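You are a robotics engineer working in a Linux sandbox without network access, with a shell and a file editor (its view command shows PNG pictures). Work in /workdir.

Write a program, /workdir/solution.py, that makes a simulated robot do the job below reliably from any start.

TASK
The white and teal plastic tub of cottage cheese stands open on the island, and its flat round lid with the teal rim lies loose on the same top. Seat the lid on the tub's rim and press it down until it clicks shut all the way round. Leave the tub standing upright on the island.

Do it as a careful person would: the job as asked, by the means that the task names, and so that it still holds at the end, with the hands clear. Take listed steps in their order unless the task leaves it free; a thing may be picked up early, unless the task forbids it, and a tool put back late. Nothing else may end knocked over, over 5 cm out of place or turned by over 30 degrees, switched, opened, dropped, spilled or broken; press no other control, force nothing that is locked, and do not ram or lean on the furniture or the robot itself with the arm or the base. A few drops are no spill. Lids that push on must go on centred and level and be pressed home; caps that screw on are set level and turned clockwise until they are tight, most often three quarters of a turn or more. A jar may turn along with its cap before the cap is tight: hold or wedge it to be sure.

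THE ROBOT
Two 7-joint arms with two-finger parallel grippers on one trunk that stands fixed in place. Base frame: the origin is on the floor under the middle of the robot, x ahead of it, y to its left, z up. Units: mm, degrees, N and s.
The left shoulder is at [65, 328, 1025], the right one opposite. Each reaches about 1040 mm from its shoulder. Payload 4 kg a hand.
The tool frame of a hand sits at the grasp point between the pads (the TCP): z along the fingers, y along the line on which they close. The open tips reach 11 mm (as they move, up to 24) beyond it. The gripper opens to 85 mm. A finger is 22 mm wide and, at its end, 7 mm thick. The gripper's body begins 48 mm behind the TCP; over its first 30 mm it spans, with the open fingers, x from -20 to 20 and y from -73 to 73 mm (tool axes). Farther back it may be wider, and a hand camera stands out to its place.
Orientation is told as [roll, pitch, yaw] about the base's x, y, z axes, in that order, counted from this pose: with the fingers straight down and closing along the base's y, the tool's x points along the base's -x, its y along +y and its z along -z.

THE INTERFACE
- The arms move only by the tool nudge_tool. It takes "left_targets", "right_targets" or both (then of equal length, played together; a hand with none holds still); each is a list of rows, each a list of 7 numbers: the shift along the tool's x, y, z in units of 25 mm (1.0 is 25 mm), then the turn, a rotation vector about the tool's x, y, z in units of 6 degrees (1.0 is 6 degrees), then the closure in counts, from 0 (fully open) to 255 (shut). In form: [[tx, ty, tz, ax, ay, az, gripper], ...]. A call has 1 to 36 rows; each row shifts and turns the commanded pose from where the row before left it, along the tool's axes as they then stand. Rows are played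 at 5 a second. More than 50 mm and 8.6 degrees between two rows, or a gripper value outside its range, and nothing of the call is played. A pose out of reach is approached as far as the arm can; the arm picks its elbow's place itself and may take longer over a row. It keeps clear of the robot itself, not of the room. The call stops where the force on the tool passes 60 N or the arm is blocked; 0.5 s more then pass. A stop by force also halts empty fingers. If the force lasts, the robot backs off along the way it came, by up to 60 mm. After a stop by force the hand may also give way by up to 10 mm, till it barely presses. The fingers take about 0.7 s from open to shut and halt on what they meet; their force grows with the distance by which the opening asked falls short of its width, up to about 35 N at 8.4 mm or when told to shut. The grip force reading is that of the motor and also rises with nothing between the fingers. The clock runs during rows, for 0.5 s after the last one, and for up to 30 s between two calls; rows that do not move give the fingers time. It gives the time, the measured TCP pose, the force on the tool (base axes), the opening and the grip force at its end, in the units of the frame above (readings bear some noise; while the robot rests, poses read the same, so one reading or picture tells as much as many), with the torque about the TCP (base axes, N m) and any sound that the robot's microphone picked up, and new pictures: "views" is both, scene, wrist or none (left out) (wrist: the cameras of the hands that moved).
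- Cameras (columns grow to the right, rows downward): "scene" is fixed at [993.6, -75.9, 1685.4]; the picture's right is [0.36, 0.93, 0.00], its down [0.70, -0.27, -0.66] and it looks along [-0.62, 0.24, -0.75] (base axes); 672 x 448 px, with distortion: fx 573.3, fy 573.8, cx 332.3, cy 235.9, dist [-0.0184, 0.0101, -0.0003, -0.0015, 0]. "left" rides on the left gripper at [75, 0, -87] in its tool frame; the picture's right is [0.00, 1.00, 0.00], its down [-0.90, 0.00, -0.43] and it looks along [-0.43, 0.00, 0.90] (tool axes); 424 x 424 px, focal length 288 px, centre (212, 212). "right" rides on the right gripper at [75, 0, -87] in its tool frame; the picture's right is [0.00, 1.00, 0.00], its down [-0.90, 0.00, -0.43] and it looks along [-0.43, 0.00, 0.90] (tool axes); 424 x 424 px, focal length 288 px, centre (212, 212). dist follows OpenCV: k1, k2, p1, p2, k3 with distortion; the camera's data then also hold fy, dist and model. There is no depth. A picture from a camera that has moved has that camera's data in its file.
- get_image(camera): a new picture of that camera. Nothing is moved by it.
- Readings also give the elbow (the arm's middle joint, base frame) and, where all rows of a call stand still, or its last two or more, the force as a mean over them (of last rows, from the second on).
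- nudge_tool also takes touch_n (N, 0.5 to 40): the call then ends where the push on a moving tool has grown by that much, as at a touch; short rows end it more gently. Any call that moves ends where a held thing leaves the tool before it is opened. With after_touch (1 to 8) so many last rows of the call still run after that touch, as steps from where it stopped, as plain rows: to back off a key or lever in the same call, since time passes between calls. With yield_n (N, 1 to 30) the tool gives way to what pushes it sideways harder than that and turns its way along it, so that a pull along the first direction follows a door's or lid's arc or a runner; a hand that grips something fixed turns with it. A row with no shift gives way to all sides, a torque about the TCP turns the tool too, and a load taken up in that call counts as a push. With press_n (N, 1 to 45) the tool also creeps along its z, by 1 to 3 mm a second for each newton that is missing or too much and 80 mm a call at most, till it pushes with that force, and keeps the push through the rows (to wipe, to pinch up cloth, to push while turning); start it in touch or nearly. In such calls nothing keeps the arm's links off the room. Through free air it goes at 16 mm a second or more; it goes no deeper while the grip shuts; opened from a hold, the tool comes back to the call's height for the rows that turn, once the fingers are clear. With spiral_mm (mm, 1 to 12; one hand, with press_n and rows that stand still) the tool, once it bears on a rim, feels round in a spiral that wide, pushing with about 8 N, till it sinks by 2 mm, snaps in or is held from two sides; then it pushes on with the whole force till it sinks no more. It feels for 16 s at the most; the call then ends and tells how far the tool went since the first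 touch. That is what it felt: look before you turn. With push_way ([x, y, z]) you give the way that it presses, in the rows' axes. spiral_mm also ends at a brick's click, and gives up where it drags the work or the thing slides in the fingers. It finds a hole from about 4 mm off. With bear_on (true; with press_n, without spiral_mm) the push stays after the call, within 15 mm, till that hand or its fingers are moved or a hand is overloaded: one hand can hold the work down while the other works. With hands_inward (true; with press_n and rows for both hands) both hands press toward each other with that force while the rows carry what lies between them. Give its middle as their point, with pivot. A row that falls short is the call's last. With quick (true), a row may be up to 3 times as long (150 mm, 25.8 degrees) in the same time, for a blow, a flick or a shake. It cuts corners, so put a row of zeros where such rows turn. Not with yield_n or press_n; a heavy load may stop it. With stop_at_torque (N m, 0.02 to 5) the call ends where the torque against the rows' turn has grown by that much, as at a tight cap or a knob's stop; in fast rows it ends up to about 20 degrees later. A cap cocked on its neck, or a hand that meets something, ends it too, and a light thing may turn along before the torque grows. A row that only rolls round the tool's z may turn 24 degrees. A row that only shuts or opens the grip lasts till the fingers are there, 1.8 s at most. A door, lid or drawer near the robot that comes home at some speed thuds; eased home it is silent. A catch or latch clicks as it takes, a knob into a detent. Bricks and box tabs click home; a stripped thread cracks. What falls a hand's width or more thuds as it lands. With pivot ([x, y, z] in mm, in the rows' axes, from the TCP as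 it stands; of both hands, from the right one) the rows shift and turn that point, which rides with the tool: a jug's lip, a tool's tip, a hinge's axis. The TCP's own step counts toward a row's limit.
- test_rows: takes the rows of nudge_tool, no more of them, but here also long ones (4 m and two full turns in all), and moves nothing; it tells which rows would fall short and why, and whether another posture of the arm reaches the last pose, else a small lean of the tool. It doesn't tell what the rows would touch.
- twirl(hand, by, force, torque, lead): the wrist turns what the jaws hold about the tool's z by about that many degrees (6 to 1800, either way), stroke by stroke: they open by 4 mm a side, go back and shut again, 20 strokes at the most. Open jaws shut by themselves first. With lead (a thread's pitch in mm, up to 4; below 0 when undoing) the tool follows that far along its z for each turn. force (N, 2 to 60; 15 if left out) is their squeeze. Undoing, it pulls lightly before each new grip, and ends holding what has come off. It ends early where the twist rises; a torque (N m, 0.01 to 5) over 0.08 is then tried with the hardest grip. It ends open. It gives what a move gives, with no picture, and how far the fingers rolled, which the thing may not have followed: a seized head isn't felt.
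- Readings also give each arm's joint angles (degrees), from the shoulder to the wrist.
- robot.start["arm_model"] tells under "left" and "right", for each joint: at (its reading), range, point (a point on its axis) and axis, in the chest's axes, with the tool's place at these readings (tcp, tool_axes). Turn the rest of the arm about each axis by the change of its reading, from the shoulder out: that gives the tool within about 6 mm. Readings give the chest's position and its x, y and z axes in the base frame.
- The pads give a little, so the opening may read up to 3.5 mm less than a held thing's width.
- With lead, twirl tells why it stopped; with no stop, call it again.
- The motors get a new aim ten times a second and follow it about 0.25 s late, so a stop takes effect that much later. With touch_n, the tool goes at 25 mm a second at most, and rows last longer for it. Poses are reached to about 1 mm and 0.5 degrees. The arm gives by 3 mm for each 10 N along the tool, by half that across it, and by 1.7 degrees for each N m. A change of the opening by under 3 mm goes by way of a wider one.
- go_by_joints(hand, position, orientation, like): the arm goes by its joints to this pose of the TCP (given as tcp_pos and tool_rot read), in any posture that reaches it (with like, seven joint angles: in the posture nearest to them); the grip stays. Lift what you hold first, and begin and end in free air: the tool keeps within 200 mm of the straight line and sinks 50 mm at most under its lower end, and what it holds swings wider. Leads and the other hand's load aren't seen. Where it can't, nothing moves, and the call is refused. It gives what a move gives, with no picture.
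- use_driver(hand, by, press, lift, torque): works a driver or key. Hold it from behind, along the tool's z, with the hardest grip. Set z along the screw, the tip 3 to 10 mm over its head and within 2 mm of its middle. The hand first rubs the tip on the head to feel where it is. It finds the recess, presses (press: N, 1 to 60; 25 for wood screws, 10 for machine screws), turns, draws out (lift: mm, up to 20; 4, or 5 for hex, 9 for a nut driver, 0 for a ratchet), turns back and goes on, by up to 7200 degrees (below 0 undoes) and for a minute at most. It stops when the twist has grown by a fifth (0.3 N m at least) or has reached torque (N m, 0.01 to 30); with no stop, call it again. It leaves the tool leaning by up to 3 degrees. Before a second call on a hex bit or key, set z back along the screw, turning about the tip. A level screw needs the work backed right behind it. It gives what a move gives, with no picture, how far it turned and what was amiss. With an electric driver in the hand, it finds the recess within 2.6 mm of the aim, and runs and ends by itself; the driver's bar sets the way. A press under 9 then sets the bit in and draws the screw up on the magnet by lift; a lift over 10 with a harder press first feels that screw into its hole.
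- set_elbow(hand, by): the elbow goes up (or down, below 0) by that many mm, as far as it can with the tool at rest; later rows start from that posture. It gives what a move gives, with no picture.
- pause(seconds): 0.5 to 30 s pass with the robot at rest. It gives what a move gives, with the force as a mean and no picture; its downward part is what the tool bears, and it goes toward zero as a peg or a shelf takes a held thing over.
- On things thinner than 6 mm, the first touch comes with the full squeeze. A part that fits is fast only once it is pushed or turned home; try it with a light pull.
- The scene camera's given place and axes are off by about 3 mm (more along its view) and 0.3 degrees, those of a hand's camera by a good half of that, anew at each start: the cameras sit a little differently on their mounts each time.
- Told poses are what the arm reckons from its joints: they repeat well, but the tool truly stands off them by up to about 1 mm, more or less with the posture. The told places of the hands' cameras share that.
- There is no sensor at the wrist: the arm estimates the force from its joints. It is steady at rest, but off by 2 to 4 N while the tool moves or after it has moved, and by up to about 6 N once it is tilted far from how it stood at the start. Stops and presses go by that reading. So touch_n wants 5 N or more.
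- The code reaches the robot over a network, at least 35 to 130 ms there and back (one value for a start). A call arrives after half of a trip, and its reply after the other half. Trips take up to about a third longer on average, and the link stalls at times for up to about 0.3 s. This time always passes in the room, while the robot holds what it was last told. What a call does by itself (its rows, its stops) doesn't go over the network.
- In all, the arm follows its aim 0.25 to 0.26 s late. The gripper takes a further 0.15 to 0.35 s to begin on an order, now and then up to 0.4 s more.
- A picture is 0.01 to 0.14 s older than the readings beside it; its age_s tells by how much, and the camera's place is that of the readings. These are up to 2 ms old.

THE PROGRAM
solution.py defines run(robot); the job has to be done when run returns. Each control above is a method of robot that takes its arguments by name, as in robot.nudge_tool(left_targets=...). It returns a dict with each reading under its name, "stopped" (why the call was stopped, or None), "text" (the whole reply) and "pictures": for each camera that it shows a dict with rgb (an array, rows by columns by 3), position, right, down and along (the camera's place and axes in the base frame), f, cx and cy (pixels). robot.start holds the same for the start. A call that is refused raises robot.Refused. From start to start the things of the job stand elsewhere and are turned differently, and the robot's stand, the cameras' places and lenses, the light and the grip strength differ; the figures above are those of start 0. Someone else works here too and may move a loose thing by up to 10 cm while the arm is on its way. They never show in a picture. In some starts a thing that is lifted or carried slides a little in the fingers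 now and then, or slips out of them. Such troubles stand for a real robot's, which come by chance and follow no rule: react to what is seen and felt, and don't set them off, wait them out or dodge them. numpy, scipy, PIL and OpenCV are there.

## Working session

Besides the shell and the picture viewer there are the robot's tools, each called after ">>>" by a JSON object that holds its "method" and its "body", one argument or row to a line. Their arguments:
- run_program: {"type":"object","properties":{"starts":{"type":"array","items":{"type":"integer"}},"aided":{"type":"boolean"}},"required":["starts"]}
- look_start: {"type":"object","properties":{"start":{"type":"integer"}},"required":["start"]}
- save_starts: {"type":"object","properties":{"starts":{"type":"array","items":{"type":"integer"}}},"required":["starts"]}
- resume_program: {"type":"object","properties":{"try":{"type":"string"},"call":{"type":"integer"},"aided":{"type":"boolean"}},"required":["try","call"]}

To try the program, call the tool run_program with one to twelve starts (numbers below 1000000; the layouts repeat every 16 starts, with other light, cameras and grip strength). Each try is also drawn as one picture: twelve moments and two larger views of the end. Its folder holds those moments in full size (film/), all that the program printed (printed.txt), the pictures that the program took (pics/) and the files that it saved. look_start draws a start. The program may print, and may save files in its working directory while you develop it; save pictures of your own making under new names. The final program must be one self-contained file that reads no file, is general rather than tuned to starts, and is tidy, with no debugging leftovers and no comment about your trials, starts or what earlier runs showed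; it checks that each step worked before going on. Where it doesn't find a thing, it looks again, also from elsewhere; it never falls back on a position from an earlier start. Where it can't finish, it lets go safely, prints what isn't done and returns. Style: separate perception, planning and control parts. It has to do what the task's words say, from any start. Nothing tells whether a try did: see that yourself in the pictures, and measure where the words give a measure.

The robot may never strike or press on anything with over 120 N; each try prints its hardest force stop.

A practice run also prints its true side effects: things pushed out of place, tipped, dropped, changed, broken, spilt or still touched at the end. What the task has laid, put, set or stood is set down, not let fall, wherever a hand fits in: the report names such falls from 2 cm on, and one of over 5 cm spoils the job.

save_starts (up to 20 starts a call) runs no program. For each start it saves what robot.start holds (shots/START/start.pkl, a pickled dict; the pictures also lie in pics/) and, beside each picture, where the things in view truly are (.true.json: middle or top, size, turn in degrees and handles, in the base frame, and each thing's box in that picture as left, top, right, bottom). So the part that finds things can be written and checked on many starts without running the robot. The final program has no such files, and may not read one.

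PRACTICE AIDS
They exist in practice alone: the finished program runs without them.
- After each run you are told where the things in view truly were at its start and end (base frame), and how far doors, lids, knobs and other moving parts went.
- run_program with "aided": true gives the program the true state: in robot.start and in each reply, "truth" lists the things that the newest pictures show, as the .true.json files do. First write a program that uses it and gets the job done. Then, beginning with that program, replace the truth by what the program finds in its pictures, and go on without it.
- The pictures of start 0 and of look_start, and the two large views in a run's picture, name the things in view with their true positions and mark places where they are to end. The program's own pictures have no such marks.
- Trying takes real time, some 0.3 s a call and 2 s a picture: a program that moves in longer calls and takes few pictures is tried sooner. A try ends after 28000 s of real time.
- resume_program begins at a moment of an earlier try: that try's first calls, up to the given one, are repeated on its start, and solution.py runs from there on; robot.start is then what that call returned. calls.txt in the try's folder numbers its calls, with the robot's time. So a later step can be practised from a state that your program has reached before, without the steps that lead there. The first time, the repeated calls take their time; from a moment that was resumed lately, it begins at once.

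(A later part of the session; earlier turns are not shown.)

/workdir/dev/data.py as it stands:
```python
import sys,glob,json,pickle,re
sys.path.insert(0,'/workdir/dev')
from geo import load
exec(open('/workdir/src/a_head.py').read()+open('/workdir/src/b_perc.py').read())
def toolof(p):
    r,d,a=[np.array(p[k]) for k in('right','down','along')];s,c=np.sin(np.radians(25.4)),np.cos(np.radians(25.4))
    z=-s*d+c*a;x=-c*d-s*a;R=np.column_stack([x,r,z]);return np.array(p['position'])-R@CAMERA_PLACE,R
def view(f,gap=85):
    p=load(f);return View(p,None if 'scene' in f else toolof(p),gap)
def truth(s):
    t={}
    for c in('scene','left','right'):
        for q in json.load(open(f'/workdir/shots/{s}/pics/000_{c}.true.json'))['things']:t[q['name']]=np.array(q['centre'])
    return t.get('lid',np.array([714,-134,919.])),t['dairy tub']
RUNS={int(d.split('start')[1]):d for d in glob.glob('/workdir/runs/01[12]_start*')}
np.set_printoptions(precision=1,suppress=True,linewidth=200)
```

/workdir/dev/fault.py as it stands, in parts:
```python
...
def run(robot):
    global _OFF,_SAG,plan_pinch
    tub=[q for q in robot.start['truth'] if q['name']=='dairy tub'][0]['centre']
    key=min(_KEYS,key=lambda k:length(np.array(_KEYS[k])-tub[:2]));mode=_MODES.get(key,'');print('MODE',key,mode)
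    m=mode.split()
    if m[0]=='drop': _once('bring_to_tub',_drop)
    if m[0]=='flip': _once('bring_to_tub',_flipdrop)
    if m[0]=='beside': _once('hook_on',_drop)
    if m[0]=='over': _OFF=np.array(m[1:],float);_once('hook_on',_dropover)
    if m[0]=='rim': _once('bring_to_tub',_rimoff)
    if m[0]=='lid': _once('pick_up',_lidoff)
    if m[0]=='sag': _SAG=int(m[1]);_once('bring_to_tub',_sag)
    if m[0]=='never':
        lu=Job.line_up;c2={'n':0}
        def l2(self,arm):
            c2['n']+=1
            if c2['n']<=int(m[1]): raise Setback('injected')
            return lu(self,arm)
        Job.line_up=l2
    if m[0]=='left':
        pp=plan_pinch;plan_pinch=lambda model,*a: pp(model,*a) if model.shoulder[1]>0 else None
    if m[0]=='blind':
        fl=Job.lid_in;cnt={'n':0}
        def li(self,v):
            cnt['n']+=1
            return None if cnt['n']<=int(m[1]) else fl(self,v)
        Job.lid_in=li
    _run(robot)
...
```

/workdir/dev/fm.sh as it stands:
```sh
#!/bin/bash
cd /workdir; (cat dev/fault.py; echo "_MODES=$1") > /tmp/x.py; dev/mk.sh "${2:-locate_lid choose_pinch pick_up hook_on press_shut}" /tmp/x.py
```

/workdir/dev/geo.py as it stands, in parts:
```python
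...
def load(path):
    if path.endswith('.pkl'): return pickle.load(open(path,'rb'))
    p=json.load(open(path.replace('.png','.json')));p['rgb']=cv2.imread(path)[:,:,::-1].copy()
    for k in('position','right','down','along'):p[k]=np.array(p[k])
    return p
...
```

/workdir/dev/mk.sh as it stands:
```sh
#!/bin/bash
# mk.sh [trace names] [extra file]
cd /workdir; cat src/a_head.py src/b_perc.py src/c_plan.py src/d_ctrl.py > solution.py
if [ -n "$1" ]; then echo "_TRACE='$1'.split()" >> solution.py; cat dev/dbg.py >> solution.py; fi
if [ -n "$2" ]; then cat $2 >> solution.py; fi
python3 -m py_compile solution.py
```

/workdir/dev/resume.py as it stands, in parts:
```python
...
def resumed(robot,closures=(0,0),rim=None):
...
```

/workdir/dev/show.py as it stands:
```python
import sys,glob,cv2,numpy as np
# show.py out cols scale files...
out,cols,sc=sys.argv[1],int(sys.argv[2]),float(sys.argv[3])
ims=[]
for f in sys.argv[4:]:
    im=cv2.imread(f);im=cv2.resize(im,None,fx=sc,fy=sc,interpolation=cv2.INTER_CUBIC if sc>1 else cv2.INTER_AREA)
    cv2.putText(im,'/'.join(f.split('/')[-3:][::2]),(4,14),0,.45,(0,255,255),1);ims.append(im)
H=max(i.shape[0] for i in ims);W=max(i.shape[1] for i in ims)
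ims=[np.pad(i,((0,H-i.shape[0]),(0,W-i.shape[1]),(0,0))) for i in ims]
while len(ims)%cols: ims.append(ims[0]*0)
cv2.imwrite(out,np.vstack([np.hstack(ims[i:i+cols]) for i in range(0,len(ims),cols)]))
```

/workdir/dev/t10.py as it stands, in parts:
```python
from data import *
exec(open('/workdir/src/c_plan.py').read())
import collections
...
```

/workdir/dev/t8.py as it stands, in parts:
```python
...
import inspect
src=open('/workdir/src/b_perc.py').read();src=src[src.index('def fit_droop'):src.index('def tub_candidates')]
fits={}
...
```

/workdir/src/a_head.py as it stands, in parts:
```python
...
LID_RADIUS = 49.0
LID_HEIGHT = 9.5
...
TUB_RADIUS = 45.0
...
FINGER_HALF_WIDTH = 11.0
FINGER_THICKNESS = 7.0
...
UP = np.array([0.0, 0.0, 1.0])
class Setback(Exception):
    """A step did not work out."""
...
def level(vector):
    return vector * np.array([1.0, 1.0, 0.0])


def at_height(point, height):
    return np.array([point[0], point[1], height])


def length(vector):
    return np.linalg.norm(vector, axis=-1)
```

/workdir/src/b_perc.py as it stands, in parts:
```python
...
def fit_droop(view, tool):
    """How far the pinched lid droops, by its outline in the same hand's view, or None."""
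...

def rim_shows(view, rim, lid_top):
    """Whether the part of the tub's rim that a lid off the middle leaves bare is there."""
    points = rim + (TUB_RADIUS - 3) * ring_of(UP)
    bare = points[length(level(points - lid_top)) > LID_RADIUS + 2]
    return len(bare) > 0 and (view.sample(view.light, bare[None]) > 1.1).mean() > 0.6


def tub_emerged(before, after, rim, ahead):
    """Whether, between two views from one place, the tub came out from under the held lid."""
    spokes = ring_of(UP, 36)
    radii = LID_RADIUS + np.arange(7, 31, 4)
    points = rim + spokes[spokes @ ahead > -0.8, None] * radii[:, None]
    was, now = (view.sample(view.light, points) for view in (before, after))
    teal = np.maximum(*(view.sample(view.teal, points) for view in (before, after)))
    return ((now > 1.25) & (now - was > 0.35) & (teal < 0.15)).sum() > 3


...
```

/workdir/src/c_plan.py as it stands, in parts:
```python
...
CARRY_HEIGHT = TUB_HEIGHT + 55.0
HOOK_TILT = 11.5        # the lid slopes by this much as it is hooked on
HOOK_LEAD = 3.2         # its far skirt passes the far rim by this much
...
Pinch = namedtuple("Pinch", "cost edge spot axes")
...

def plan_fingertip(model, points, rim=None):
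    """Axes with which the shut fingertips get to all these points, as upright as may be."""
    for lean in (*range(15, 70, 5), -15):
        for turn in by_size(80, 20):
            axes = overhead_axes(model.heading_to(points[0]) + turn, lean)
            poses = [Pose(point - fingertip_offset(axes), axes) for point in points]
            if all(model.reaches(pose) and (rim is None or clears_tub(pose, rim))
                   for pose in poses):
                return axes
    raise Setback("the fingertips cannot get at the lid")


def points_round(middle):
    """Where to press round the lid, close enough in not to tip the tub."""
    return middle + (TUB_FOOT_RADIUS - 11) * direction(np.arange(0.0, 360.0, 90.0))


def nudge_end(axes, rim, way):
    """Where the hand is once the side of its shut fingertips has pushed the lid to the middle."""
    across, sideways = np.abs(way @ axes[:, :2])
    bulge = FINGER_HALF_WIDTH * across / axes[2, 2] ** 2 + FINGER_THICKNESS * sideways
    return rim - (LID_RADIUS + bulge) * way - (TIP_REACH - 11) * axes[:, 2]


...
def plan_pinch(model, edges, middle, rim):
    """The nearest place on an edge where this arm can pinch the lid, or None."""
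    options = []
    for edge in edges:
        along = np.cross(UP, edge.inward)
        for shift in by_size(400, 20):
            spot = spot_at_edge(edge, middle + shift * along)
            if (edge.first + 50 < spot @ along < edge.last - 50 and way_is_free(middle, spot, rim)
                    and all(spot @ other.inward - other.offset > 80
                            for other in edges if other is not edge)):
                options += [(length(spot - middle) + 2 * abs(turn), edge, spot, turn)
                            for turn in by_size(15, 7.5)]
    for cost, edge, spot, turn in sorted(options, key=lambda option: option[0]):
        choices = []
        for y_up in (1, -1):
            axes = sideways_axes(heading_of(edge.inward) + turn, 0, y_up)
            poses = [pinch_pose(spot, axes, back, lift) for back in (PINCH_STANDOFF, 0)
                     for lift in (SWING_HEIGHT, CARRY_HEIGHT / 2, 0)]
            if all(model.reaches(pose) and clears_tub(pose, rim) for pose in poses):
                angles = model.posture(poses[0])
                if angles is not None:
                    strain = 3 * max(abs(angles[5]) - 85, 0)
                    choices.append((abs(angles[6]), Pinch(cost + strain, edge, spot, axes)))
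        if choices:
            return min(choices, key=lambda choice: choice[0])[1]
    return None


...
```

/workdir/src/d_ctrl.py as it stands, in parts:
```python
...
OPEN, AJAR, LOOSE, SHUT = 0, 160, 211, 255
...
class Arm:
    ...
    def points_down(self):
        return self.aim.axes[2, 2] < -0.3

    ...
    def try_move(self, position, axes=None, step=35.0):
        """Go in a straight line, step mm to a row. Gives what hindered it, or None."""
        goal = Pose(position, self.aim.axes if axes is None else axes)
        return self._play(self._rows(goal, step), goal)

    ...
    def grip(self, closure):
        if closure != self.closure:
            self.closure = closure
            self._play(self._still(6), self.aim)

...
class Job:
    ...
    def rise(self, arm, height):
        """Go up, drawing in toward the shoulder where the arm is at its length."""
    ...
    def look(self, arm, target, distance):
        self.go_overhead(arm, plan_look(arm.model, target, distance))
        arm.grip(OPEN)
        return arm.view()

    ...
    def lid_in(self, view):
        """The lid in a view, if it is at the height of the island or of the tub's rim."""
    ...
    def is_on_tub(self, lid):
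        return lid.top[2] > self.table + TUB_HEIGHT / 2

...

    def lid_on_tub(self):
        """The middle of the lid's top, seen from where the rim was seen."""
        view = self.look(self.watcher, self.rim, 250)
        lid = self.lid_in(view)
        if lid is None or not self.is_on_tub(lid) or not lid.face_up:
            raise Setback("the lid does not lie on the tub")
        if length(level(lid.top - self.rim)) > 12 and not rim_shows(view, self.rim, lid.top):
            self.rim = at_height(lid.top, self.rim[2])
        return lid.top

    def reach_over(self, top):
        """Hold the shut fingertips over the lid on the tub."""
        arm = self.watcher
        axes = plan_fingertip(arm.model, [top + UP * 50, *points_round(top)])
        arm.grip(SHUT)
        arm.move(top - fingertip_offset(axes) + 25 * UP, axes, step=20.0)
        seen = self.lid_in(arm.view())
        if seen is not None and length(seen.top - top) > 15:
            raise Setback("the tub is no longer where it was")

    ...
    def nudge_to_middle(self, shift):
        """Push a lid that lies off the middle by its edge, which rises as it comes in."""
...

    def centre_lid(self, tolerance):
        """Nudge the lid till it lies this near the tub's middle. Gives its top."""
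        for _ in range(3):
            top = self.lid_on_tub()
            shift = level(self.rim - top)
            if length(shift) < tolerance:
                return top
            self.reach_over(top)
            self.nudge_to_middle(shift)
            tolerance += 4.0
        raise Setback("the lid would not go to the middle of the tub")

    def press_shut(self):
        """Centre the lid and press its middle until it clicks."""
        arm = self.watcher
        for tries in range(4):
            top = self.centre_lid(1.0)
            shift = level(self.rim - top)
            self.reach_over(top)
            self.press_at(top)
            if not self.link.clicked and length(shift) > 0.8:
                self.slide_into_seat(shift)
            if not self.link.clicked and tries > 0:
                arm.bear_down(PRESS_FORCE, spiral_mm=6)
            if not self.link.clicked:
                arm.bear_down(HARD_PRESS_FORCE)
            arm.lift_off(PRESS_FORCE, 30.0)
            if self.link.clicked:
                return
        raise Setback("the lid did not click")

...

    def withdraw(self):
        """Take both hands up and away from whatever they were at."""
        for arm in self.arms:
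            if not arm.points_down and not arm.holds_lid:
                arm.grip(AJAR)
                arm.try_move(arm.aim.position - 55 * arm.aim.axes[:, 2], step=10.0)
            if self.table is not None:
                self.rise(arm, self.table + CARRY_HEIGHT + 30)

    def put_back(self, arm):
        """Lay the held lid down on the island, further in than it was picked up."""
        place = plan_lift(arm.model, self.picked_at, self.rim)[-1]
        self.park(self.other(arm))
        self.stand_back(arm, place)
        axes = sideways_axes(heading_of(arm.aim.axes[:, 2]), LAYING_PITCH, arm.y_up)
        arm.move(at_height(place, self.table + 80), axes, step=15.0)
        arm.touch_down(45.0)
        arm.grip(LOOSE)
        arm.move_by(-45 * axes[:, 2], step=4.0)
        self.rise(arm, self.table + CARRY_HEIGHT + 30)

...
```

```bash
cd /workdir && grep -h "stop 93" runs/045_start10/printed.txt | cut -c1-300; python3 - <<'E'
p='src/b_perc.py';s=open(p).read()
a=s.index("def rim_shows");b=s.index("def tub_emerged")
s=s[:a]+s[b:]
open(p,'w').write(s)

p='src/c_plan.py';s=open(p).read()
s=s.replace('''    """The nearest place on an edge where this arm can pinch the lid, or None."""
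    options = []
''','''    """The nearest place on an edge where this arm can pinch the lid, or None.

    Its cost grows with the way there, the wrist's bend, and a tub close to the shoulder.
    """
    cramp = 4 * max(ROOMY_REACH - length(level(rim - model.shoulder)), 0)
    options = []
''')
s=s.replace("Pinch(cost + strain, edge, spot, axes)","Pinch(cost + strain + cramp, edge, spot, axes)")
s=s.replace('''                    choices.append((abs(angles[6]), Pinch(cost + strain + cramp, edge, spot, axes)))
''','''                    pinch = Pinch(cost + strain + cramp, edge, spot, axes)
                    choices.append((abs(angles[6]), pinch))
''')
s=s.replace('''HOOK_TILT = 11.5 ''','''ROOMY_REACH = 620.0     # from the shoulder; closer in, a level hand cramps the arm
HOOK_TILT = 11.5 ''')
open(p,'w').write(s)

p='src/d_ctrl.py';s=open(p).read()
a=s.index("    def lid_on_tub");b=s.index("    def reach_over")
s=s[:a]+'''    def lid_on_tub(self):
        """The middle of the lid's top, seen from where the rim was seen."""
        lid = self.lid_in(self.look(self.watcher, self.rim, 250))
        if lid is None or not self.is_on_tub(lid) or not lid.face_up:
            raise Setback("the lid does not lie on the tub")
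        if length(level(lid.top - self.rim)) > TUB_RADIUS - 7:
            # No lid balances that far out, so the tub has been moved along with it.
            self.rim = at_height(lid.top, self.rim[2])
        return lid.top

'''+s[b:]
a=s.index("    def withdraw");b=s.index("    def put_back")
s=s[:a]+'''    def withdraw(self):
        """Take both hands up and away from whatever they were at, the upper one first."""
        for arm in self.arms:
            if arm.points_down:
                self.rise(arm, self.safe_height + 60)
        for arm in self.arms:
            if not arm.points_down:
                if not arm.holds_lid:
                    arm.grip(AJAR)
                    arm.try_move(arm.aim.position - 55 * arm.aim.axes[:, 2], step=10.0)
                self.rise(arm, self.table + CARRY_HEIGHT + 30)

'''+s[b:]
open(p,'w').write(s)
E
(cd dev; python3 t10.py | tail -3); grep -n "points_down" src/*.py
```

```text
   stop 93.1 stopped in row 5 (left hand): the force on the tool passed its limit at 66 N (the readings are from after the stop) (hand on the o
8 right path1 25 [410.  50.] [ 773.2 -111. ]
8 right path1 25 [410.  50.] [ 769.  -124.3]
Counter({('right', 'ok'): 268, 'arch': 3, ('right', 'path1 25'): 2})
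src/d_ctrl.py:71:    def points_down(self):
src/d_ctrl.py:645:            if arm.points_down:
src/d_ctrl.py:648:            if not arm.points_down:
```

```bash
cd /workdir && python3 - <<'E'
p='src/d_ctrl.py';s=open(p).read()
s=s.replace('''    def points_down(self):
        return self.aim.axes[2, 2] < -0.3
''','''    def is_sideways(self):
        return abs(self.aim.axes[2, 1]) > 0.5
''')
s=s.replace("if arm.points_down:","if not arm.is_sideways:").replace("if not arm.points_down:","if arm.is_sideways:")
open(p,'w').write(s)
E
sed -n '/def withdraw/,/def put_back/p' src/d_ctrl.py
dev/fm.sh "{5:'over 22 8',11:'over 15 -15',3:'over 12 0',2:'over 5 14',0:'over -14 -8',9:'rim'}" "nudge_to_middle put_back"; sed -i 's/^    m=mode.split()/    m=mode.split() or [""]/' dev/fault.py solution.py
```

```text
    def withdraw(self):
        """Take both hands up and away from whatever they were at, the upper one first."""
        for arm in self.arms:
            if not arm.is_sideways:
                self.rise(arm, self.safe_height + 60)
        for arm in self.arms:
            if arm.is_sideways:
                if not arm.holds_lid:
                    arm.grip(AJAR)
                    arm.try_move(arm.aim.position - 55 * arm.aim.axes[:, 2], step=10.0)
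                self.rise(arm, self.table + CARRY_HEIGHT + 30)

    def put_back(self, arm):
```

>>> {"method": "run_program", "body": {
  "starts": [5,11,3,2,0,9],
  "aided": true
}}

```text
start 5: the program ran to its end; ended at 187 s after 113 calls; force stops 0; side effects: none; picture: runs/046_start5/film.png
truly, at the start (base frame, mm): dairy tub middle [637.0, 131.0, 969.0], turned -118.0 degrees; lid middle [714.0, -134.0, 919.0], turned -45.0 degrees
truly, at the end (base frame, mm): lid middle [636.0, 131.0, 1022.0], turned -51.0 degrees
truly, parts that move: island cupboard right door turns from 0 (shut) to 95 (open) degrees: 0 at the start, 0 to 0 on the way, 0 at the end
MODE 5 over 22 8
   INJECT drop tub[636, 131, 969]t0 lid[642, 149, 1026]t9
Setback: the lid has slipped out of the fingers.
132 nudge_to_middle None tub[636, 131, 969]t0 lid[636, 131, 1023]t0
   heard snap 145.1 {'press_n': 24.0}
The lid is shut all round and the tub stands on the island.

start 11: the program ran to its end; ended at 186 s after 114 calls; force stops 0; side effects: none; picture: runs/046_start11/film.png
truly, at the start (base frame, mm): dairy tub middle [593.0, 104.0, 969.0], turned -79.0 degrees; lid middle [643.0, -134.0, 919.0], turned -45.0 degrees
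truly, at the end (base frame, mm): dairy tub middle [594.0, 103.0, 969.0], turned -81.0 degrees; lid middle [594.0, 103.0, 1022.0], turned -41.0 degrees
truly, parts that move: island cupboard right door turns from 0 (shut) to 95 (open) degrees: 0 at the start, 0 to 0 on the way, 0 at the end
MODE 11 over 15 -15
   INJECT drop tub[594, 103, 969]t0 lid[618, 100, 1025]t10
Setback: the lid has slipped out of the fingers.
112 nudge_to_middle None tub[594, 103, 969]t0 lid[606, 97, 1026]t8
131 nudge_to_middle None tub[594, 103, 969]t0 lid[593, 104, 1023]t0
   heard snap 144.3 {'press_n': 24.0}
The lid is shut all round and the tub stands on the island.

start 3: the program ran to its end; ended at 166 s after 104 calls; force stops 0; side effects: none; picture: runs/046_start3/film.png
truly, at the start (base frame, mm): dairy tub middle [545.0, 59.0, 969.0], turned -99.0 degrees; lid middle [679.0, -99.0, 919.0], turned -45.0 degrees
truly, at the end (base frame, mm): dairy tub middle [545.0, 58.0, 969.0], turned -99.0 degrees; lid middle [545.0, 58.0, 1022.0], turned -27.0 degrees
truly, parts that move: island cupboard right door turns from 0 (shut) to 95 (open) degrees: 0 at the start, 0 to 0 on the way, 0 at the end
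MODE 3 over 12 0
   INJECT drop tub[545, 59, 969]t0 lid[547, 60, 1026]t4
Setback: the lid has slipped out of the fingers.
111 nudge_to_middle None tub[545, 59, 969]t0 lid[545, 58, 1023]t0
   heard snap 123.8 {'press_n': 24.0}
The lid is shut all round and the tub stands on the island.

start 2: the program ran to its end; ended at 179 s after 114 calls; force stops 0; side effects: none; picture: runs/046_start2/film.png
truly, at the start (base frame, mm): dairy tub middle [479.0, 175.0, 969.0], turned 15.0 degrees; lid middle [643.0, -63.0, 919.0], turned -45.0 degrees
truly, at the end (base frame, mm): dairy tub middle [479.0, 175.0, 969.0], turned 15.0 degrees; lid middle [479.0, 175.0, 1022.0], turned -20.0 degrees
truly, parts that move: island cupboard right door turns from 0 (shut) to 95 (open) degrees: 0 at the start, 0 to 0 on the way, 0 at the end
MODE 2 over 5 14
   INJECT drop tub[479, 175, 969]t0 lid[462, 162, 1026]t9
Setback: the lid has slipped out of the fingers.
127 nudge_to_middle None tub[479, 175, 969]t0 lid[479, 175, 1023]t0
   heard snap 140.0 {'press_n': 24.0}
The lid is shut all round and the tub stands on the island.

start 0: the program ran to its end; ended at 166 s after 102 calls; force stops 0; side effects: none; picture: runs/046_start0/film.png
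truly, at the start (base frame, mm): dairy tub middle [709.0, 247.0, 969.0], turned 84.0 degrees; lid middle [643.0, -64.0, 919.0], turned -45.0 degrees
truly, at the end (base frame, mm): dairy tub middle [709.0, 247.0, 969.0], turned 84.0 degrees; lid middle [709.0, 247.0, 1022.0], turned -50.0 degrees
truly, parts that move: island cupboard right door turns from 0 (shut) to 95 (open) degrees: 0 at the start, 0 to 0 on the way, 0 at the end
MODE 0 over -14 -8
   INJECT drop tub[709, 247, 969]t0 lid[691, 228, 1025]t11
Setback: the lid has slipped out of the fingers.
113 nudge_to_middle None tub[709, 247, 969]t0 lid[709, 248, 1023]t0
   heard snap 125.8 {'press_n': 24.0}
The lid is shut all round and the tub stands on the island.

start 9: the program ran to its end; ended at 270 s after 159 calls; force stops 0; side effects: none; picture: runs/046_start9/film.png
truly, at the start (base frame, mm): dairy tub middle [778.0, -21.0, 969.0], turned 123.0 degrees; lid middle [679.0, -99.0, 919.0], turned -45.0 degrees
truly, at the end (base frame, mm): dairy tub middle [778.0, -21.0, 969.0], turned 123.0 degrees; lid middle [779.0, -21.0, 1026.0], turned -64.0 degrees
truly, parts that move: island cupboard right door turns from 0 (shut) to 95 (open) degrees: 0 at the start, 0 to 0 on the way, 0 at the end
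MODE 9 rim
   INJECT rim
Setback: the lid sits badly in the fingers.
Setback: the lid sits badly in the fingers.
83 put_back None tub[778, -21, 969]t0 lid[655, -128, 919]t0
   reach 171.2 left  row 4 (row 4: joint 4 at its end (1 is at the shoulder); short by 18.0 mm and 0.0 degrees)
!! 171.2 nudge_to_middle the left hand did not get there (left hand out of reach, approached as far as the arm can: row 4 (row 4: joint 4 at its end (1 is at the shoulder); short by 18.0 mm and 0.0 degrees)) tub[778, -21, 969]t0 lid[779, -21, 1026]t4
Setback: the left hand did not get there (left hand out of reach, approached as far as the arm can: row 4 (row 4: joint 4 at its end (1 is at the shoulder); short by 18.0 mm and 0.0 degrees)).
   reach 212.0 left  row 4 (row 4: joint 4 at its end (1 is at the shoulder); short by 16.0 mm and 0.0 degrees)
!! 212.0 nudge_to_middle the left hand did not get there (left hand out of reach, approached as far as the arm can: row 4 (row 4: joint 4 at its end (1 is at the shoulder); short by 16.0 mm and 0.0 degrees)) tub[778, -21, 969]t0 lid[779, -21, 1026]t4
Setback: the left hand did not get there (left hand out of reach, approached as far as the arm can: row 4 (row 4: joint 4 at its end (1 is at the shoulder); short by 16.0 mm and 0.0 degrees)).
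   reach 239.2 left  row 4 (row 4: joint 4 at its end (1 is at the shoulder); short by 15.0 mm and 0.0 degrees)
!! 239.2 nudge_to_middle the left hand did not get there (left hand out of reach, approached as far as the arm can: row 4 (row 4: joint 4 at its end (1 is at the shoulder); short by 15.0 mm and 0.0 degrees)) tub[778, -21, 969]t0 lid[779, -21, 1026]t4
Setback: the left hand did not get there (left hand out of reach, approached as far as the arm can: row 4 (row 4: joint 4 at its end (1 is at the shoulder); short by 15.0 mm and 0.0 degrees)).
   reach 267.6 left  row 4 (row 4: joint 4 at its end (1 is at the shoulder); short by 14.0 mm and 0.0 degrees)
!! 267.6 nudge_to_middle the left hand did not get there (left hand out of reach, approached as far as the arm can: row 4 (row 4: joint 4 at its end (1 is at the shoulder); short by 14.0 mm and 0.0 degrees)) tub[778, -21, 969]t0 lid[779, -21, 1026]t4
Setback: the left hand did not get there (left hand out of reach, approached as far as the arm can: row 4 (row 4: joint 4 at its end (1 is at the shoulder); short by 14.0 mm and 0.0 degrees)).
Not done: the lid is not shut on the tub.
```

```bash
cd /workdir && python3 - <<'E'
p='src/c_plan.py';s=open(p).read()
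s=s.replace('''def plan_fingertip(model, points, rim=None):''','''def plan_fingertip(model, points, rim=None, most_lean=65):''')
s=s.replace("for lean in (*range(15, 70, 5), -15):","for lean in (*range(15, most_lean + 1, 5), -15):")
s=s.replace('''    bulge = FINGER_HALF_WIDTH * across / axes[2, 2] ** 2 + FINGER_THICKNESS * sideways
''','''    slanted = (FINGER_HALF_WIDTH + LID_HEIGHT / 2 * abs(axes[2, 0])) / axes[2, 2] ** 2
    bulge = slanted * across + FINGER_THICKNESS * sideways
''')
open(p,'w').write(s)
p='src/d_ctrl.py';s=open(p).read()
s=s.replace('''    def reach_over(self, top):
        """Hold the shut fingertips over the lid on the tub."""
        arm = self.watcher
        axes = plan_fingertip(arm.model, [top + UP * 50, *points_round(top)])
''','''    def reach_over(self, top, axes=None):
        """Hold the shut fingertips over the lid on the tub."""
        arm = self.watcher
        if axes is None:
            axes = plan_fingertip(arm.model, [top + UP * 50, *points_round(top)])
''')
a=s.index("    def centre_lid");b=s.index("    def press_shut")
s=s[:a]+'''    def centre_lid(self):
        """Nudge the lid to the tub's middle, if the arm gets behind it. Gives its top."""
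        top = self.lid_on_tub()
        for tolerance in (1.0, 5.0, 5.0):
            shift = level(self.rim - top)
            if length(shift) < tolerance:
                break
            behind = top - (LID_RADIUS + 25) * shift / length(shift)
            try:
                axes = plan_fingertip(self.watcher.model, [top + 25 * UP, behind + 25 * UP],
                                      most_lean=40)
            except Setback:
                break
            self.reach_over(top, axes)
            self.nudge_to_middle(shift)
            top = self.lid_on_tub()
        if length(level(self.rim - top)) > 12:
            raise Setback("the lid would not go to the middle of the tub")
        return top

'''+s[b:]
s=s.replace("self.centre_lid(1.0)","self.centre_lid()")
open(p,'w').write(s)
E
awk '$2>55 && $2<75' runs/046_start9/calls.txt | tr '\n' ';'; ls runs/046_start9/pics | grep png | sed -n 9,20p | tr '\n' ' '; awk '$2>155 && $2<172' runs/046_start9/calls.txt | tr '\n' ';'
```

```text
27 56.3 s nudge_tool;28 56.4 s get_image;29 56.4 s get_image;30 58.0 s nudge_tool;31 59.8 s nudge_tool;32 61.9 s nudge_tool;33 63.0 s nudge_tool;34 64.5 s nudge_tool;35 65.9 s nudge_tool;36 65.9 s get_image;37 67.0 s nudge_tool;38 67.7 s nudge_tool;39 67.8 s get_image;40 71.5 s nudge_tool;41 72.8 s nudge_tool;013_right.png 018_right.png 028_right.png 036_left.png 037_right.png 045_right.png 049_right.png 059_right.png 060_left.png 061_scene.png 066_right.png 068_right.png 96 155.5 s nudge_tool;97 159.2 s nudge_tool;98 160.6 s nudge_tool;99 162.3 s nudge_tool;100 164.2 s nudge_tool;101 164.9 s nudge_tool;102 164.9 s get_image;103 167.9 s nudge_tool;104 169.5 s nudge_tool;105 169.5 s get_image;106 171.2 s nudge_tool;
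```

```bash
cd /workdir && P=runs/046_start9/pics; python3 dev/show.py dev/v.png 4 0.9 $P/028_right.png $P/036_left.png $P/037_right.png $P/045_right.png; python3 - <<'E'
exec(open('/workdir/dev/data.py').read())
f='/workdir/runs/046_start9/pics/045_right.png';print(fit_droop(view(f,9.5),toolof(load(f))))
E
cat > dev/x14.py <<'E'
def run(robot):
    job=resumed(robot,(LOOSE,OPEN),[776.5,-20.8,1022.9])
    job.press_shut();job.lid_on_tub()
E
(cat dev/resume.py dev/x14.py) > /tmp/x.py; dev/mk.sh "lid_on_tub nudge_to_middle" /tmp/x.py
```

```text
38
```

View /workdir/dev/v.png

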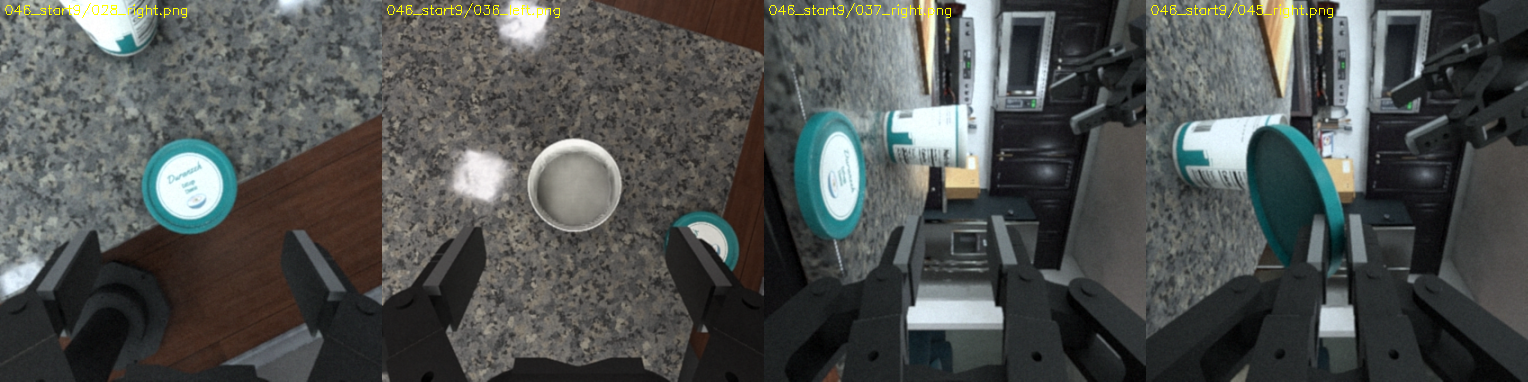

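>>> {"method": "resume_program", "body": {
  "try": "runs/046_start9",
  "call": 102,
  "aided": true
}}

```text
start 9: the program ran to its end; ended at 177 s after 12 calls; force stops 0; side effects: none; picture: runs/047_start9/film.png
truly, at the start (base frame, mm): dairy tub middle [778.0, -21.0, 969.0], turned 123.0 degrees; lid middle [679.0, -99.0, 919.0], turned -45.0 degrees
truly, at the end (base frame, mm): dairy tub middle [778.0, -21.0, 969.0], turned 123.0 degrees; lid middle [778.0, -21.0, 1022.0], turned -61.0 degrees
truly, parts that move: island cupboard right door turns from 0 (shut) to 95 (open) degrees: 0 at the start, 0 to 0 on the way, 0 at the end
162 lid_on_tub [ 3.1 -2.7  4.9] tub[778, -21, 969]t0 lid[779, -20, 1026]t4
   heard snap 171.1 {'press_n': 24.0}
177 lid_on_tub [ 1.8 -3.2  4.9] tub[778, -21, 969]t0 lid[778, -21, 1022]t0
```

```bash
cd /workdir; ls; wc -l src/*.py; cat dev/mk.sh; cat src/a_head.py
```

```text
__pycache__
dev
pics
runs
shots
solution.py
src
start0
   65 src/a_head.py
  305 src/b_perc.py
  275 src/c_plan.py
  697 src/d_ctrl.py
 1342 total
#!/bin/bash
# mk.sh [trace names] [extra file]
cd /workdir; cat src/a_head.py src/b_perc.py src/c_plan.py src/d_ctrl.py > solution.py
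if [ -n "$1" ]; then echo "_TRACE='$1'.split()" >> solution.py; cat dev/dbg.py >> solution.py; fi
if [ -n "$2" ]; then cat $2 >> solution.py; fi
python3 -m py_compile solution.py
"""Put the loose lid on the cottage cheese tub and press it shut.

The lid is wider than the gripper. One hand draws it partly over an edge of
the island, pinches it there, hooks it over the tub's rim and slides out. The
other hand watches from above and then presses the lid until it clicks.

Units: mm, degrees, N. Poses are (position, axes) in the base frame.
"""
from collections import namedtuple
from contextlib import suppress
from itertools import chain

import cv2
import numpy as np
from scipy.spatial.transform import Rotation

# The things.
LID_RADIUS = 49.0
LID_HEIGHT = 9.5
SKIRT_RADIUS = 46.8     # inside the lid's skirt
LABEL_RADIUS = 33.8
LABEL_DEPTH = 1.0       # the label lies this much below the lid's top
LID_RISE = 4.5          # a loose lid on the tub stands this much above the rim
TUB_RADIUS = 45.0
TUB_FOOT_RADIUS = 35.0
TUB_HEIGHT = 109.3

# The hands, in tool axes.
CAMERA_PLACE = np.array([75.0, 0.0, -87.0])
CAMERA_LEAN = 25.4
FULL_GAP = 85.0
TIP_REACH = 24.0
FINGER_HALF_WIDTH = 11.0
FINGER_THICKNESS = 7.0
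PINCH_DEPTH = 15.0      # how far the fingertips reach in over the lid

UP = np.array([0.0, 0.0, 1.0])


class Setback(Exception):
    """A step did not work out."""


def direction(heading):
    """Level unit vector at this angle from the base's x."""
    angle = np.radians(heading)
    return np.stack([np.cos(angle), np.sin(angle), np.zeros_like(angle)], axis=-1)


def heading_of(vector):
    return np.degrees(np.arctan2(vector[1], vector[0]))


def level(vector):
    return vector * np.array([1.0, 1.0, 0.0])


def at_height(point, height):
    return np.array([point[0], point[1], height])


def length(vector):
    return np.linalg.norm(vector, axis=-1)
```

```bash
cd /workdir; cat src/b_perc.py
```

```text
# ----------------------------------------------------------------------------
# Perception
# ----------------------------------------------------------------------------

Circle = namedtuple("Circle", "centre radius share")
Lid = namedtuple("Lid", "top face_up")
Edge = namedtuple("Edge", "inward offset first last")


class View:
    """One picture with its camera, and the colour maps made from it."""

    def __init__(self, picture, tool=None, gap=FULL_GAP):
        self.origin = np.array(picture["position"], float)
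        self.axes = np.array([picture[k] for k in ("right", "down", "along")], float)
        self.matrix = np.array([[picture["f"], 0, picture["cx"]],
                                [0, picture.get("fy", picture["f"]), picture["cy"]],
                                [0, 0, 1]], float)
        self.distortion = np.array(picture.get("dist", np.zeros(5)), float)
        rgb = np.asarray(picture["rgb"], np.float32)
        self.free = np.ones(rgb.shape[:2], np.float32)
        if tool is not None:
            self._mask_fingers(tool, gap)

        soft = cv2.GaussianBlur(rgb, (0, 0), 1.5)
        high, low = soft.max(axis=2), soft.min(axis=2)
        plain = (high - low < 0.3 * high) & (high > 40) & (self.free > 0)
        grey = np.median(soft[plain], axis=0) if plain.sum() > 500 else np.full(3, 100.0)
        balanced = cv2.GaussianBlur(rgb, (0, 0), 0.7) / grey.astype(np.float32)
        red, green, blue = cv2.split(balanced)
        self.red = red
        self.light = (red + green + blue) / 3
        self.teal = (np.minimum(green, blue) - red) / (self.light + 0.2)
        self.brown = (red - np.minimum(green, blue)) / (self.light + 0.1)

    def _mask_fingers(self, tool, gap):
        position, axes = tool
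        half = gap / 2
        tip = (13, half - 2, half + 12, TIP_REACH + 2 - 13 * (gap / FULL_GAP) ** 2)
        pad = (14, half - 2, half + 20, tip[3] - 42)
        knuckle = (21, half - 2, half + 36, tip[3] - 44)
        palm = (22, min(half, 10) - 2, 75, -64)
        for pair in ((tip, pad), (knuckle, palm), (palm, (40, -2, 40, -66))):
            for side in (-1, 1):
                corners = np.array([[sign * x, side * y, z] for x, inner, outer, z in pair
                                    for sign in (-1, 1) for y in (inner, outer)])
                pixels = self.project(position + corners @ axes.T)
                cv2.fillConvexPoly(self.free, cv2.convexHull(pixels.astype(np.int32)), 0)

    def project(self, points):
        local = (points - self.origin) @ self.axes.T
        depth = np.maximum(local[..., 2], 1.0)
        x, y = np.clip(local[..., 0] / depth, -4, 4), np.clip(local[..., 1] / depth, -4, 4)
        k1, k2, p1, p2, k3 = self.distortion
        r2 = np.minimum(x * x + y * y, 1.0)
        gain = 1 + r2 * (k1 + r2 * (k2 + r2 * k3))
        bent = np.stack([x * gain + 2 * p1 * x * y + p2 * (r2 + 2 * x * x),
                         y * gain + 2 * p2 * x * y + p1 * (r2 + 2 * y * y)], axis=-1)
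        pixels = bent * self.matrix.diagonal()[:2] + self.matrix[:2, 2] - 0.5
        return np.where(local[..., 2:] > 1.0, pixels, -1000.0)

    def rays(self, pixels):
        flat = cv2.undistortPoints(pixels.reshape(-1, 1, 2) + 0.5, self.matrix, self.distortion)
        return np.column_stack([flat[:, 0], np.ones(len(flat))]) @ self.axes

    def sample(self, image, points):
        """Values of a map at a 2-D array of points; NaN where they are hidden."""
        pixels = self.project(points).astype(np.float32)
        values = cv2.remap(image, pixels, None, cv2.INTER_LINEAR)
        seen = cv2.remap(self.free, pixels, None, cv2.INTER_LINEAR) > 0.99
        return np.where(seen, values, np.nan)

    def slide_to_height(self, point, height):
        """The point on the same line of sight at another height."""
        ray = point - self.origin
        return self.origin + ray * (height - self.origin[2]) / ray[2]

    def true_place(self, circle, radius):
        """Where a circle of known radius has to be to look like this one."""
        return self.origin + (circle.centre - self.origin) * radius / circle.radius


def ring_of(normal, count=72):
    """Unit vectors all round a normal."""
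    first = np.cross([0.0, 1.0, 0.0], normal)
    first /= length(first)
    angles = np.linspace(0, 2 * np.pi, count, endpoint=False)
    return np.outer(np.cos(angles), first) + np.outer(np.sin(angles), np.cross(normal, first))


def fit_circle(view, image, centre, radius, reach, least_step, normal=UP, spokes=None):
    """Fit the circle, within reach of a guess, across which the map falls outward.

    The result's share tells how much of the whole round lies on it.
    """
    full = ring_of(normal)
    spokes = full if spokes is None else spokes
    pixel = length(centre - view.origin) / view.matrix[0, 0]
    tolerance = max(0.5, 0.7 * pixel)
    random = np.random.default_rng(0)
    share = 0.0
    for span in (max(reach, 4 * pixel), 4 * pixel):
        radii = radius + np.arange(-span, span, pixel / 4)
        profiles = view.sample(image, centre + spokes[:, None] * radii[:, None])
        falls = np.nan_to_num(profiles[:, :-8] - profiles[:, 8:])
        peak = falls.max(axis=1)
        found = peak > least_step
        if found.sum() < 12:
            return None
        near = np.abs(np.arange(falls.shape[1]) - falls.argmax(axis=1)[:, None]) <= 6
        weights = (np.maximum(falls - peak[:, None] / 2, 0) * near)[found]
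        offsets = spokes[found] * (weights @ radii[4:-4] / weights.sum(axis=1))[:, None]

        # |p - c| = r is linear in c and in r^2 - |c|^2.
        plane = full[[0, len(full) // 4]]
        points = offsets @ plane.T
        design = np.column_stack([2 * points, np.ones(len(points))])
        squares = (points ** 2).sum(axis=1)
        picks = random.integers(len(points), size=(150, 3))
        trials = (np.linalg.pinv(design[picks]) @ squares[picks][..., None])[..., 0]
        sizes = np.sqrt(np.abs(trials[:, 2] + (trials[:, :2] ** 2).sum(axis=1)))
        misses = np.abs(length(points - trials[:, None, :2]) - sizes[:, None])
        misses[np.abs(sizes - radius) > span] = np.inf
        on = misses[np.minimum(misses, tolerance).sum(axis=1).argmin()] < tolerance
        for _ in range(2):
            if on.sum() < 12:
                return None
            best = np.linalg.lstsq(design[on], squares[on], rcond=None)[0]
            radius = np.sqrt(best[2] + best[:2] @ best[:2])
            on = np.abs(length(points - best[:2]) - radius) < tolerance
        centre = centre + best[:2] @ plane
        share = on.sum() / len(full)
    return Circle(centre, radius, share)


def share_above(view, image, centre, radius, threshold, normal=UP):
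    """How much of the visible part of a ring exceeds a threshold."""
    values = view.sample(image, (centre + radius * ring_of(normal))[None])
    return (values > threshold).sum() / max(np.isfinite(values).sum(), 1)


def fit_label(view, guess, reach, normal=UP):
    """The white label inside the lid's teal ring, in the plane through the guess."""
    label = fit_circle(view, view.red, guess, LABEL_RADIUS, reach, 0.15, normal)
    if label is None or label.share < 0.4:
        return None
    inside, outside = (share_above(view, view.teal, label.centre, k * label.radius, 0.15, normal)
                       for k in (0.8, 1.2))
    return label if inside < 0.3 and outside > 0.7 else None


def find_lid(view):
    """The lid, lying level anywhere in this view, placed by its apparent size."""
    teal = ((view.teal > 0.25) & (view.free > 0)).astype(np.uint8)
    teal = cv2.morphologyEx(teal, cv2.MORPH_OPEN, np.ones((2, 2)))
    outlines = cv2.findContours(teal, cv2.RETR_EXTERNAL, cv2.CHAIN_APPROX_NONE)[0]
    for outline in sorted(outlines, key=len, reverse=True)[:8]:
        rays = view.rays(outline.astype(float))
        if len(outline) < 50 or rays[:, 2].max() > -0.3:
            continue
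        middle, size = cv2.minEnclosingCircle((rays[:, :2] / -rays[:, 2:]).astype(np.float32))
        guess = view.origin + np.array([*middle, -1.0]) * LID_RADIUS / size
        label = fit_label(view, guess, 11.0)
        if label is not None:
            return Lid(view.true_place(label, LABEL_RADIUS) + UP * LABEL_DEPTH, True)
        rim = fit_circle(view, view.teal, guess, LID_RADIUS, 6.0, 0.15)
        if rim is not None and rim.share > 0.55 and all(
                share_above(view, view.teal, rim.centre, r, 0.2) > 0.9 for r in (10, 25, 40)):
            return Lid(view.true_place(rim, LID_RADIUS), False)
    return None


def pinched_lid(tool, droop):
    """The middle and the normal of a lid pinched at its edge, which droops by an angle."""
    position, axes = tool
    ahead, top = axes[:, 2], axes[:, 1] * np.sign(axes[2, 1])
    hinge = position + (TIP_REACH - PINCH_DEPTH + 2) * ahead - LID_HEIGHT / 2 * top
    cos, sin = np.cos(np.radians(droop)), np.sin(np.radians(droop))
    normal = cos * top + sin * ahead
    return hinge + (LID_RADIUS - 2) * (cos * ahead - sin * top) + LID_HEIGHT / 2 * normal, normal


def fit_droop(view, tool):
    """How far the pinched lid droops, by its outline in the same hand's view, or None."""
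    evidence = (np.clip(view.teal / 0.11, 0, 2) - 1) * view.free
    best, best_score = None, 1000.0
    for droop in range(-24, 50):
        middle, normal = pinched_lid(tool, droop)
        ring = middle + LID_RADIUS * ring_of(normal, 36)
        for offset in range(-4, 5):
            rims = [ring + offset * UP + side * LID_HEIGHT / 2 * normal for side in (-1, 1)]
            hull = cv2.convexHull(np.rint(view.project(np.vstack(rims))).astype(np.int32))
            inside = cv2.fillConvexPoly(np.zeros(evidence.shape, np.uint8), hull, 1)
            score = evidence[inside > 0].sum()
            if score > best_score:
                best, best_score = droop, score
    return best


def tub_candidates(views, table, count=3):
    """Likely places of the tub's rim, best first, by its bright outline on the dark top."""
    xs, ys = np.meshgrid(np.arange(150, 1100, 8.0), np.arange(-700, 700, 8.0))
    places = np.column_stack([xs.ravel(), ys.ravel(), np.full(xs.size, table + TUB_HEIGHT)])
    spokes = ring_of(UP, 20)
    total = np.zeros(len(places))
    for view in views:
        shrink = 1 - TUB_HEIGHT / max(view.origin[2] - table, 1.0)
        if shrink < 0.2:
            continue
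        white = np.clip((view.light - 1.1) / 0.3, 0, 1) * (view.brown < 0.25)
        tub_like = cv2.GaussianBlur(np.maximum(white, view.teal > 0.3).astype(np.float32),
                                    (0, 0), 1.5)
        # The foot as it appears in the plane of the rim, and the outline round both.
        to_foot = level(view.origin - places) * (1 - shrink)
        foot_radius = TUB_FOOT_RADIUS * shrink
        on_foot = (to_foot @ spokes.T + foot_radius > TUB_RADIUS)[..., None]
        outline = places[:, None] + np.where(on_foot, to_foot[:, None] + foot_radius * spokes,
                                             TUB_RADIUS * spokes)
        core = places[:, None] + to_foot[:, None] * np.linspace(-0.1, 1, len(spokes))[:, None]
        inside, outside, middle = (view.sample(tub_like, points) for points in
                                   (outline - 6 * spokes, outline + 8 * spokes, core))
        score = np.nan_to_num(inside - outside - 0.25) + 0.5 * np.nan_to_num(middle - 0.7)
        total += score.mean(axis=1)
    found = []
    while len(found) < count and total.max() > 0.15:
        found.append(places[total.argmax()])
        total[length(places - found[-1]) < 70] = 0
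    return found


def fit_tub(view, guess, reach=20.0):
    """The middle of the open tub's rim, seen from above, at the guess's height."""
    rim = Circle(guess, TUB_RADIUS, 0.0)
    for span in (reach, 4.0):
        spokes = ring_of(UP)
        taper = (TUB_RADIUS - TUB_FOOT_RADIUS) / TUB_HEIGHT
        wall_hidden = (spokes - taper * UP) @ (view.origin - rim.centre) < TUB_RADIUS
        rim = fit_circle(view, view.light, rim.centre, TUB_RADIUS, span, 0.12,
                         spokes=spokes[wall_hidden])
        if rim is None:
            return None
    round_enough = rim.share > 0.55 * wall_hidden.mean() and abs(rim.radius - TUB_RADIUS) < 2.0
    white = share_above(view, view.light, rim.centre, TUB_RADIUS - 4, 1.1) > 0.7
    lid_like = any(share_above(view, view.teal, rim.centre, TUB_RADIUS + offset, 0.2) > 0.6
                   for offset in (-4, 5))
    return rim.centre if round_enough and white and not lid_like else None


def tub_emerged(before, after, rim, ahead):
    """Whether, between two views from one place, the tub came out from under the held lid."""
    spokes = ring_of(UP, 36)
    radii = LID_RADIUS + np.arange(7, 31, 4)
    points = rim + spokes[spokes @ ahead > -0.8, None] * radii[:, None]
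    was, now = (view.sample(view.light, points) for view in (before, after))
    teal = np.maximum(*(view.sample(view.teal, points) for view in (before, after)))
    return ((now > 1.25) & (now - was > 0.35) & (teal < 0.15)).sum() > 3


def find_edges(views, table, around, half_size, cell):
    """Straight edges of the island's top in a square round a point that lies on it.

    An edge is the line inward . p = offset; first and last bound the part seen,
    measured along UP x inward.
    """
    steps = np.arange(-half_size, half_size, cell)
    xs, ys = np.meshgrid(around[0] + steps, around[1] + steps)
    grid = np.stack([xs, ys, np.full_like(xs, table)], axis=-1)
    votes, seen = np.zeros(xs.shape), np.zeros(xs.shape)
    for view in views:
        floor = ((view.brown > 0.15) & (view.light < 1.2)) | (view.light < 0.5)
        stone = view.sample(1 - floor.astype(np.float32), grid)
        votes += np.nan_to_num(stone)
        seen += np.isfinite(stone)
    stone = np.where(seen > 0, votes / np.maximum(seen, 1), 0.5)
    top = (cv2.GaussianBlur(stone, (0, 0), 4.0 / cell) > 0.52) & (seen > 0)
    labels = cv2.connectedComponents(top.astype(np.uint8))[1]
    nearby = labels[top & (length(level(grid - around)) < 120)]
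    if len(nearby) == 0:
        return []
    top = labels == np.bincount(nearby).argmax()
    outline = max(cv2.findContours(top.astype(np.uint8), cv2.RETR_EXTERNAL,
                                   cv2.CHAIN_APPROX_NONE)[0], key=len)[:, 0]
    known = cv2.erode((seen > 0).astype(np.uint8), np.ones((7, 7)), borderValue=0) > 0
    border = grid[outline[:, 1], outline[:, 0]][known[outline[:, 1], outline[:, 0]]]

    edges = []
    normals = direction(np.arange(0.0, 180.0, 0.5))
    band = 1.0 + 1.5 * cell
    while len(border) * cell > 70 and len(edges) < 4:
        depths = np.sort(border @ normals.T, axis=0).T
        counts = np.array([np.searchsorted(d, d + band) - np.arange(len(d)) for d in depths])
        row, column = np.unravel_index(counts.argmax(), counts.shape)
        if counts.max() * cell < 70:
            break
        distance = np.abs(border @ normals[row] - depths[row, column] - band / 2)
        points, border = border[distance < band], border[distance > 4 * band]
        middle = points.mean(axis=0)
        inward = np.array([*np.linalg.svd((points - middle)[:, :2], full_matrices=False)[2][1], 0])
        inward *= np.sign(((grid[top] - middle) @ inward).mean())
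        if ((grid[top] - middle) @ inward < -25).mean() < 0.06:
            along = points @ np.cross(UP, inward)
            edges.append(Edge(inward, middle @ inward - cell / 2, along.min(), along.max()))
    return edges
```

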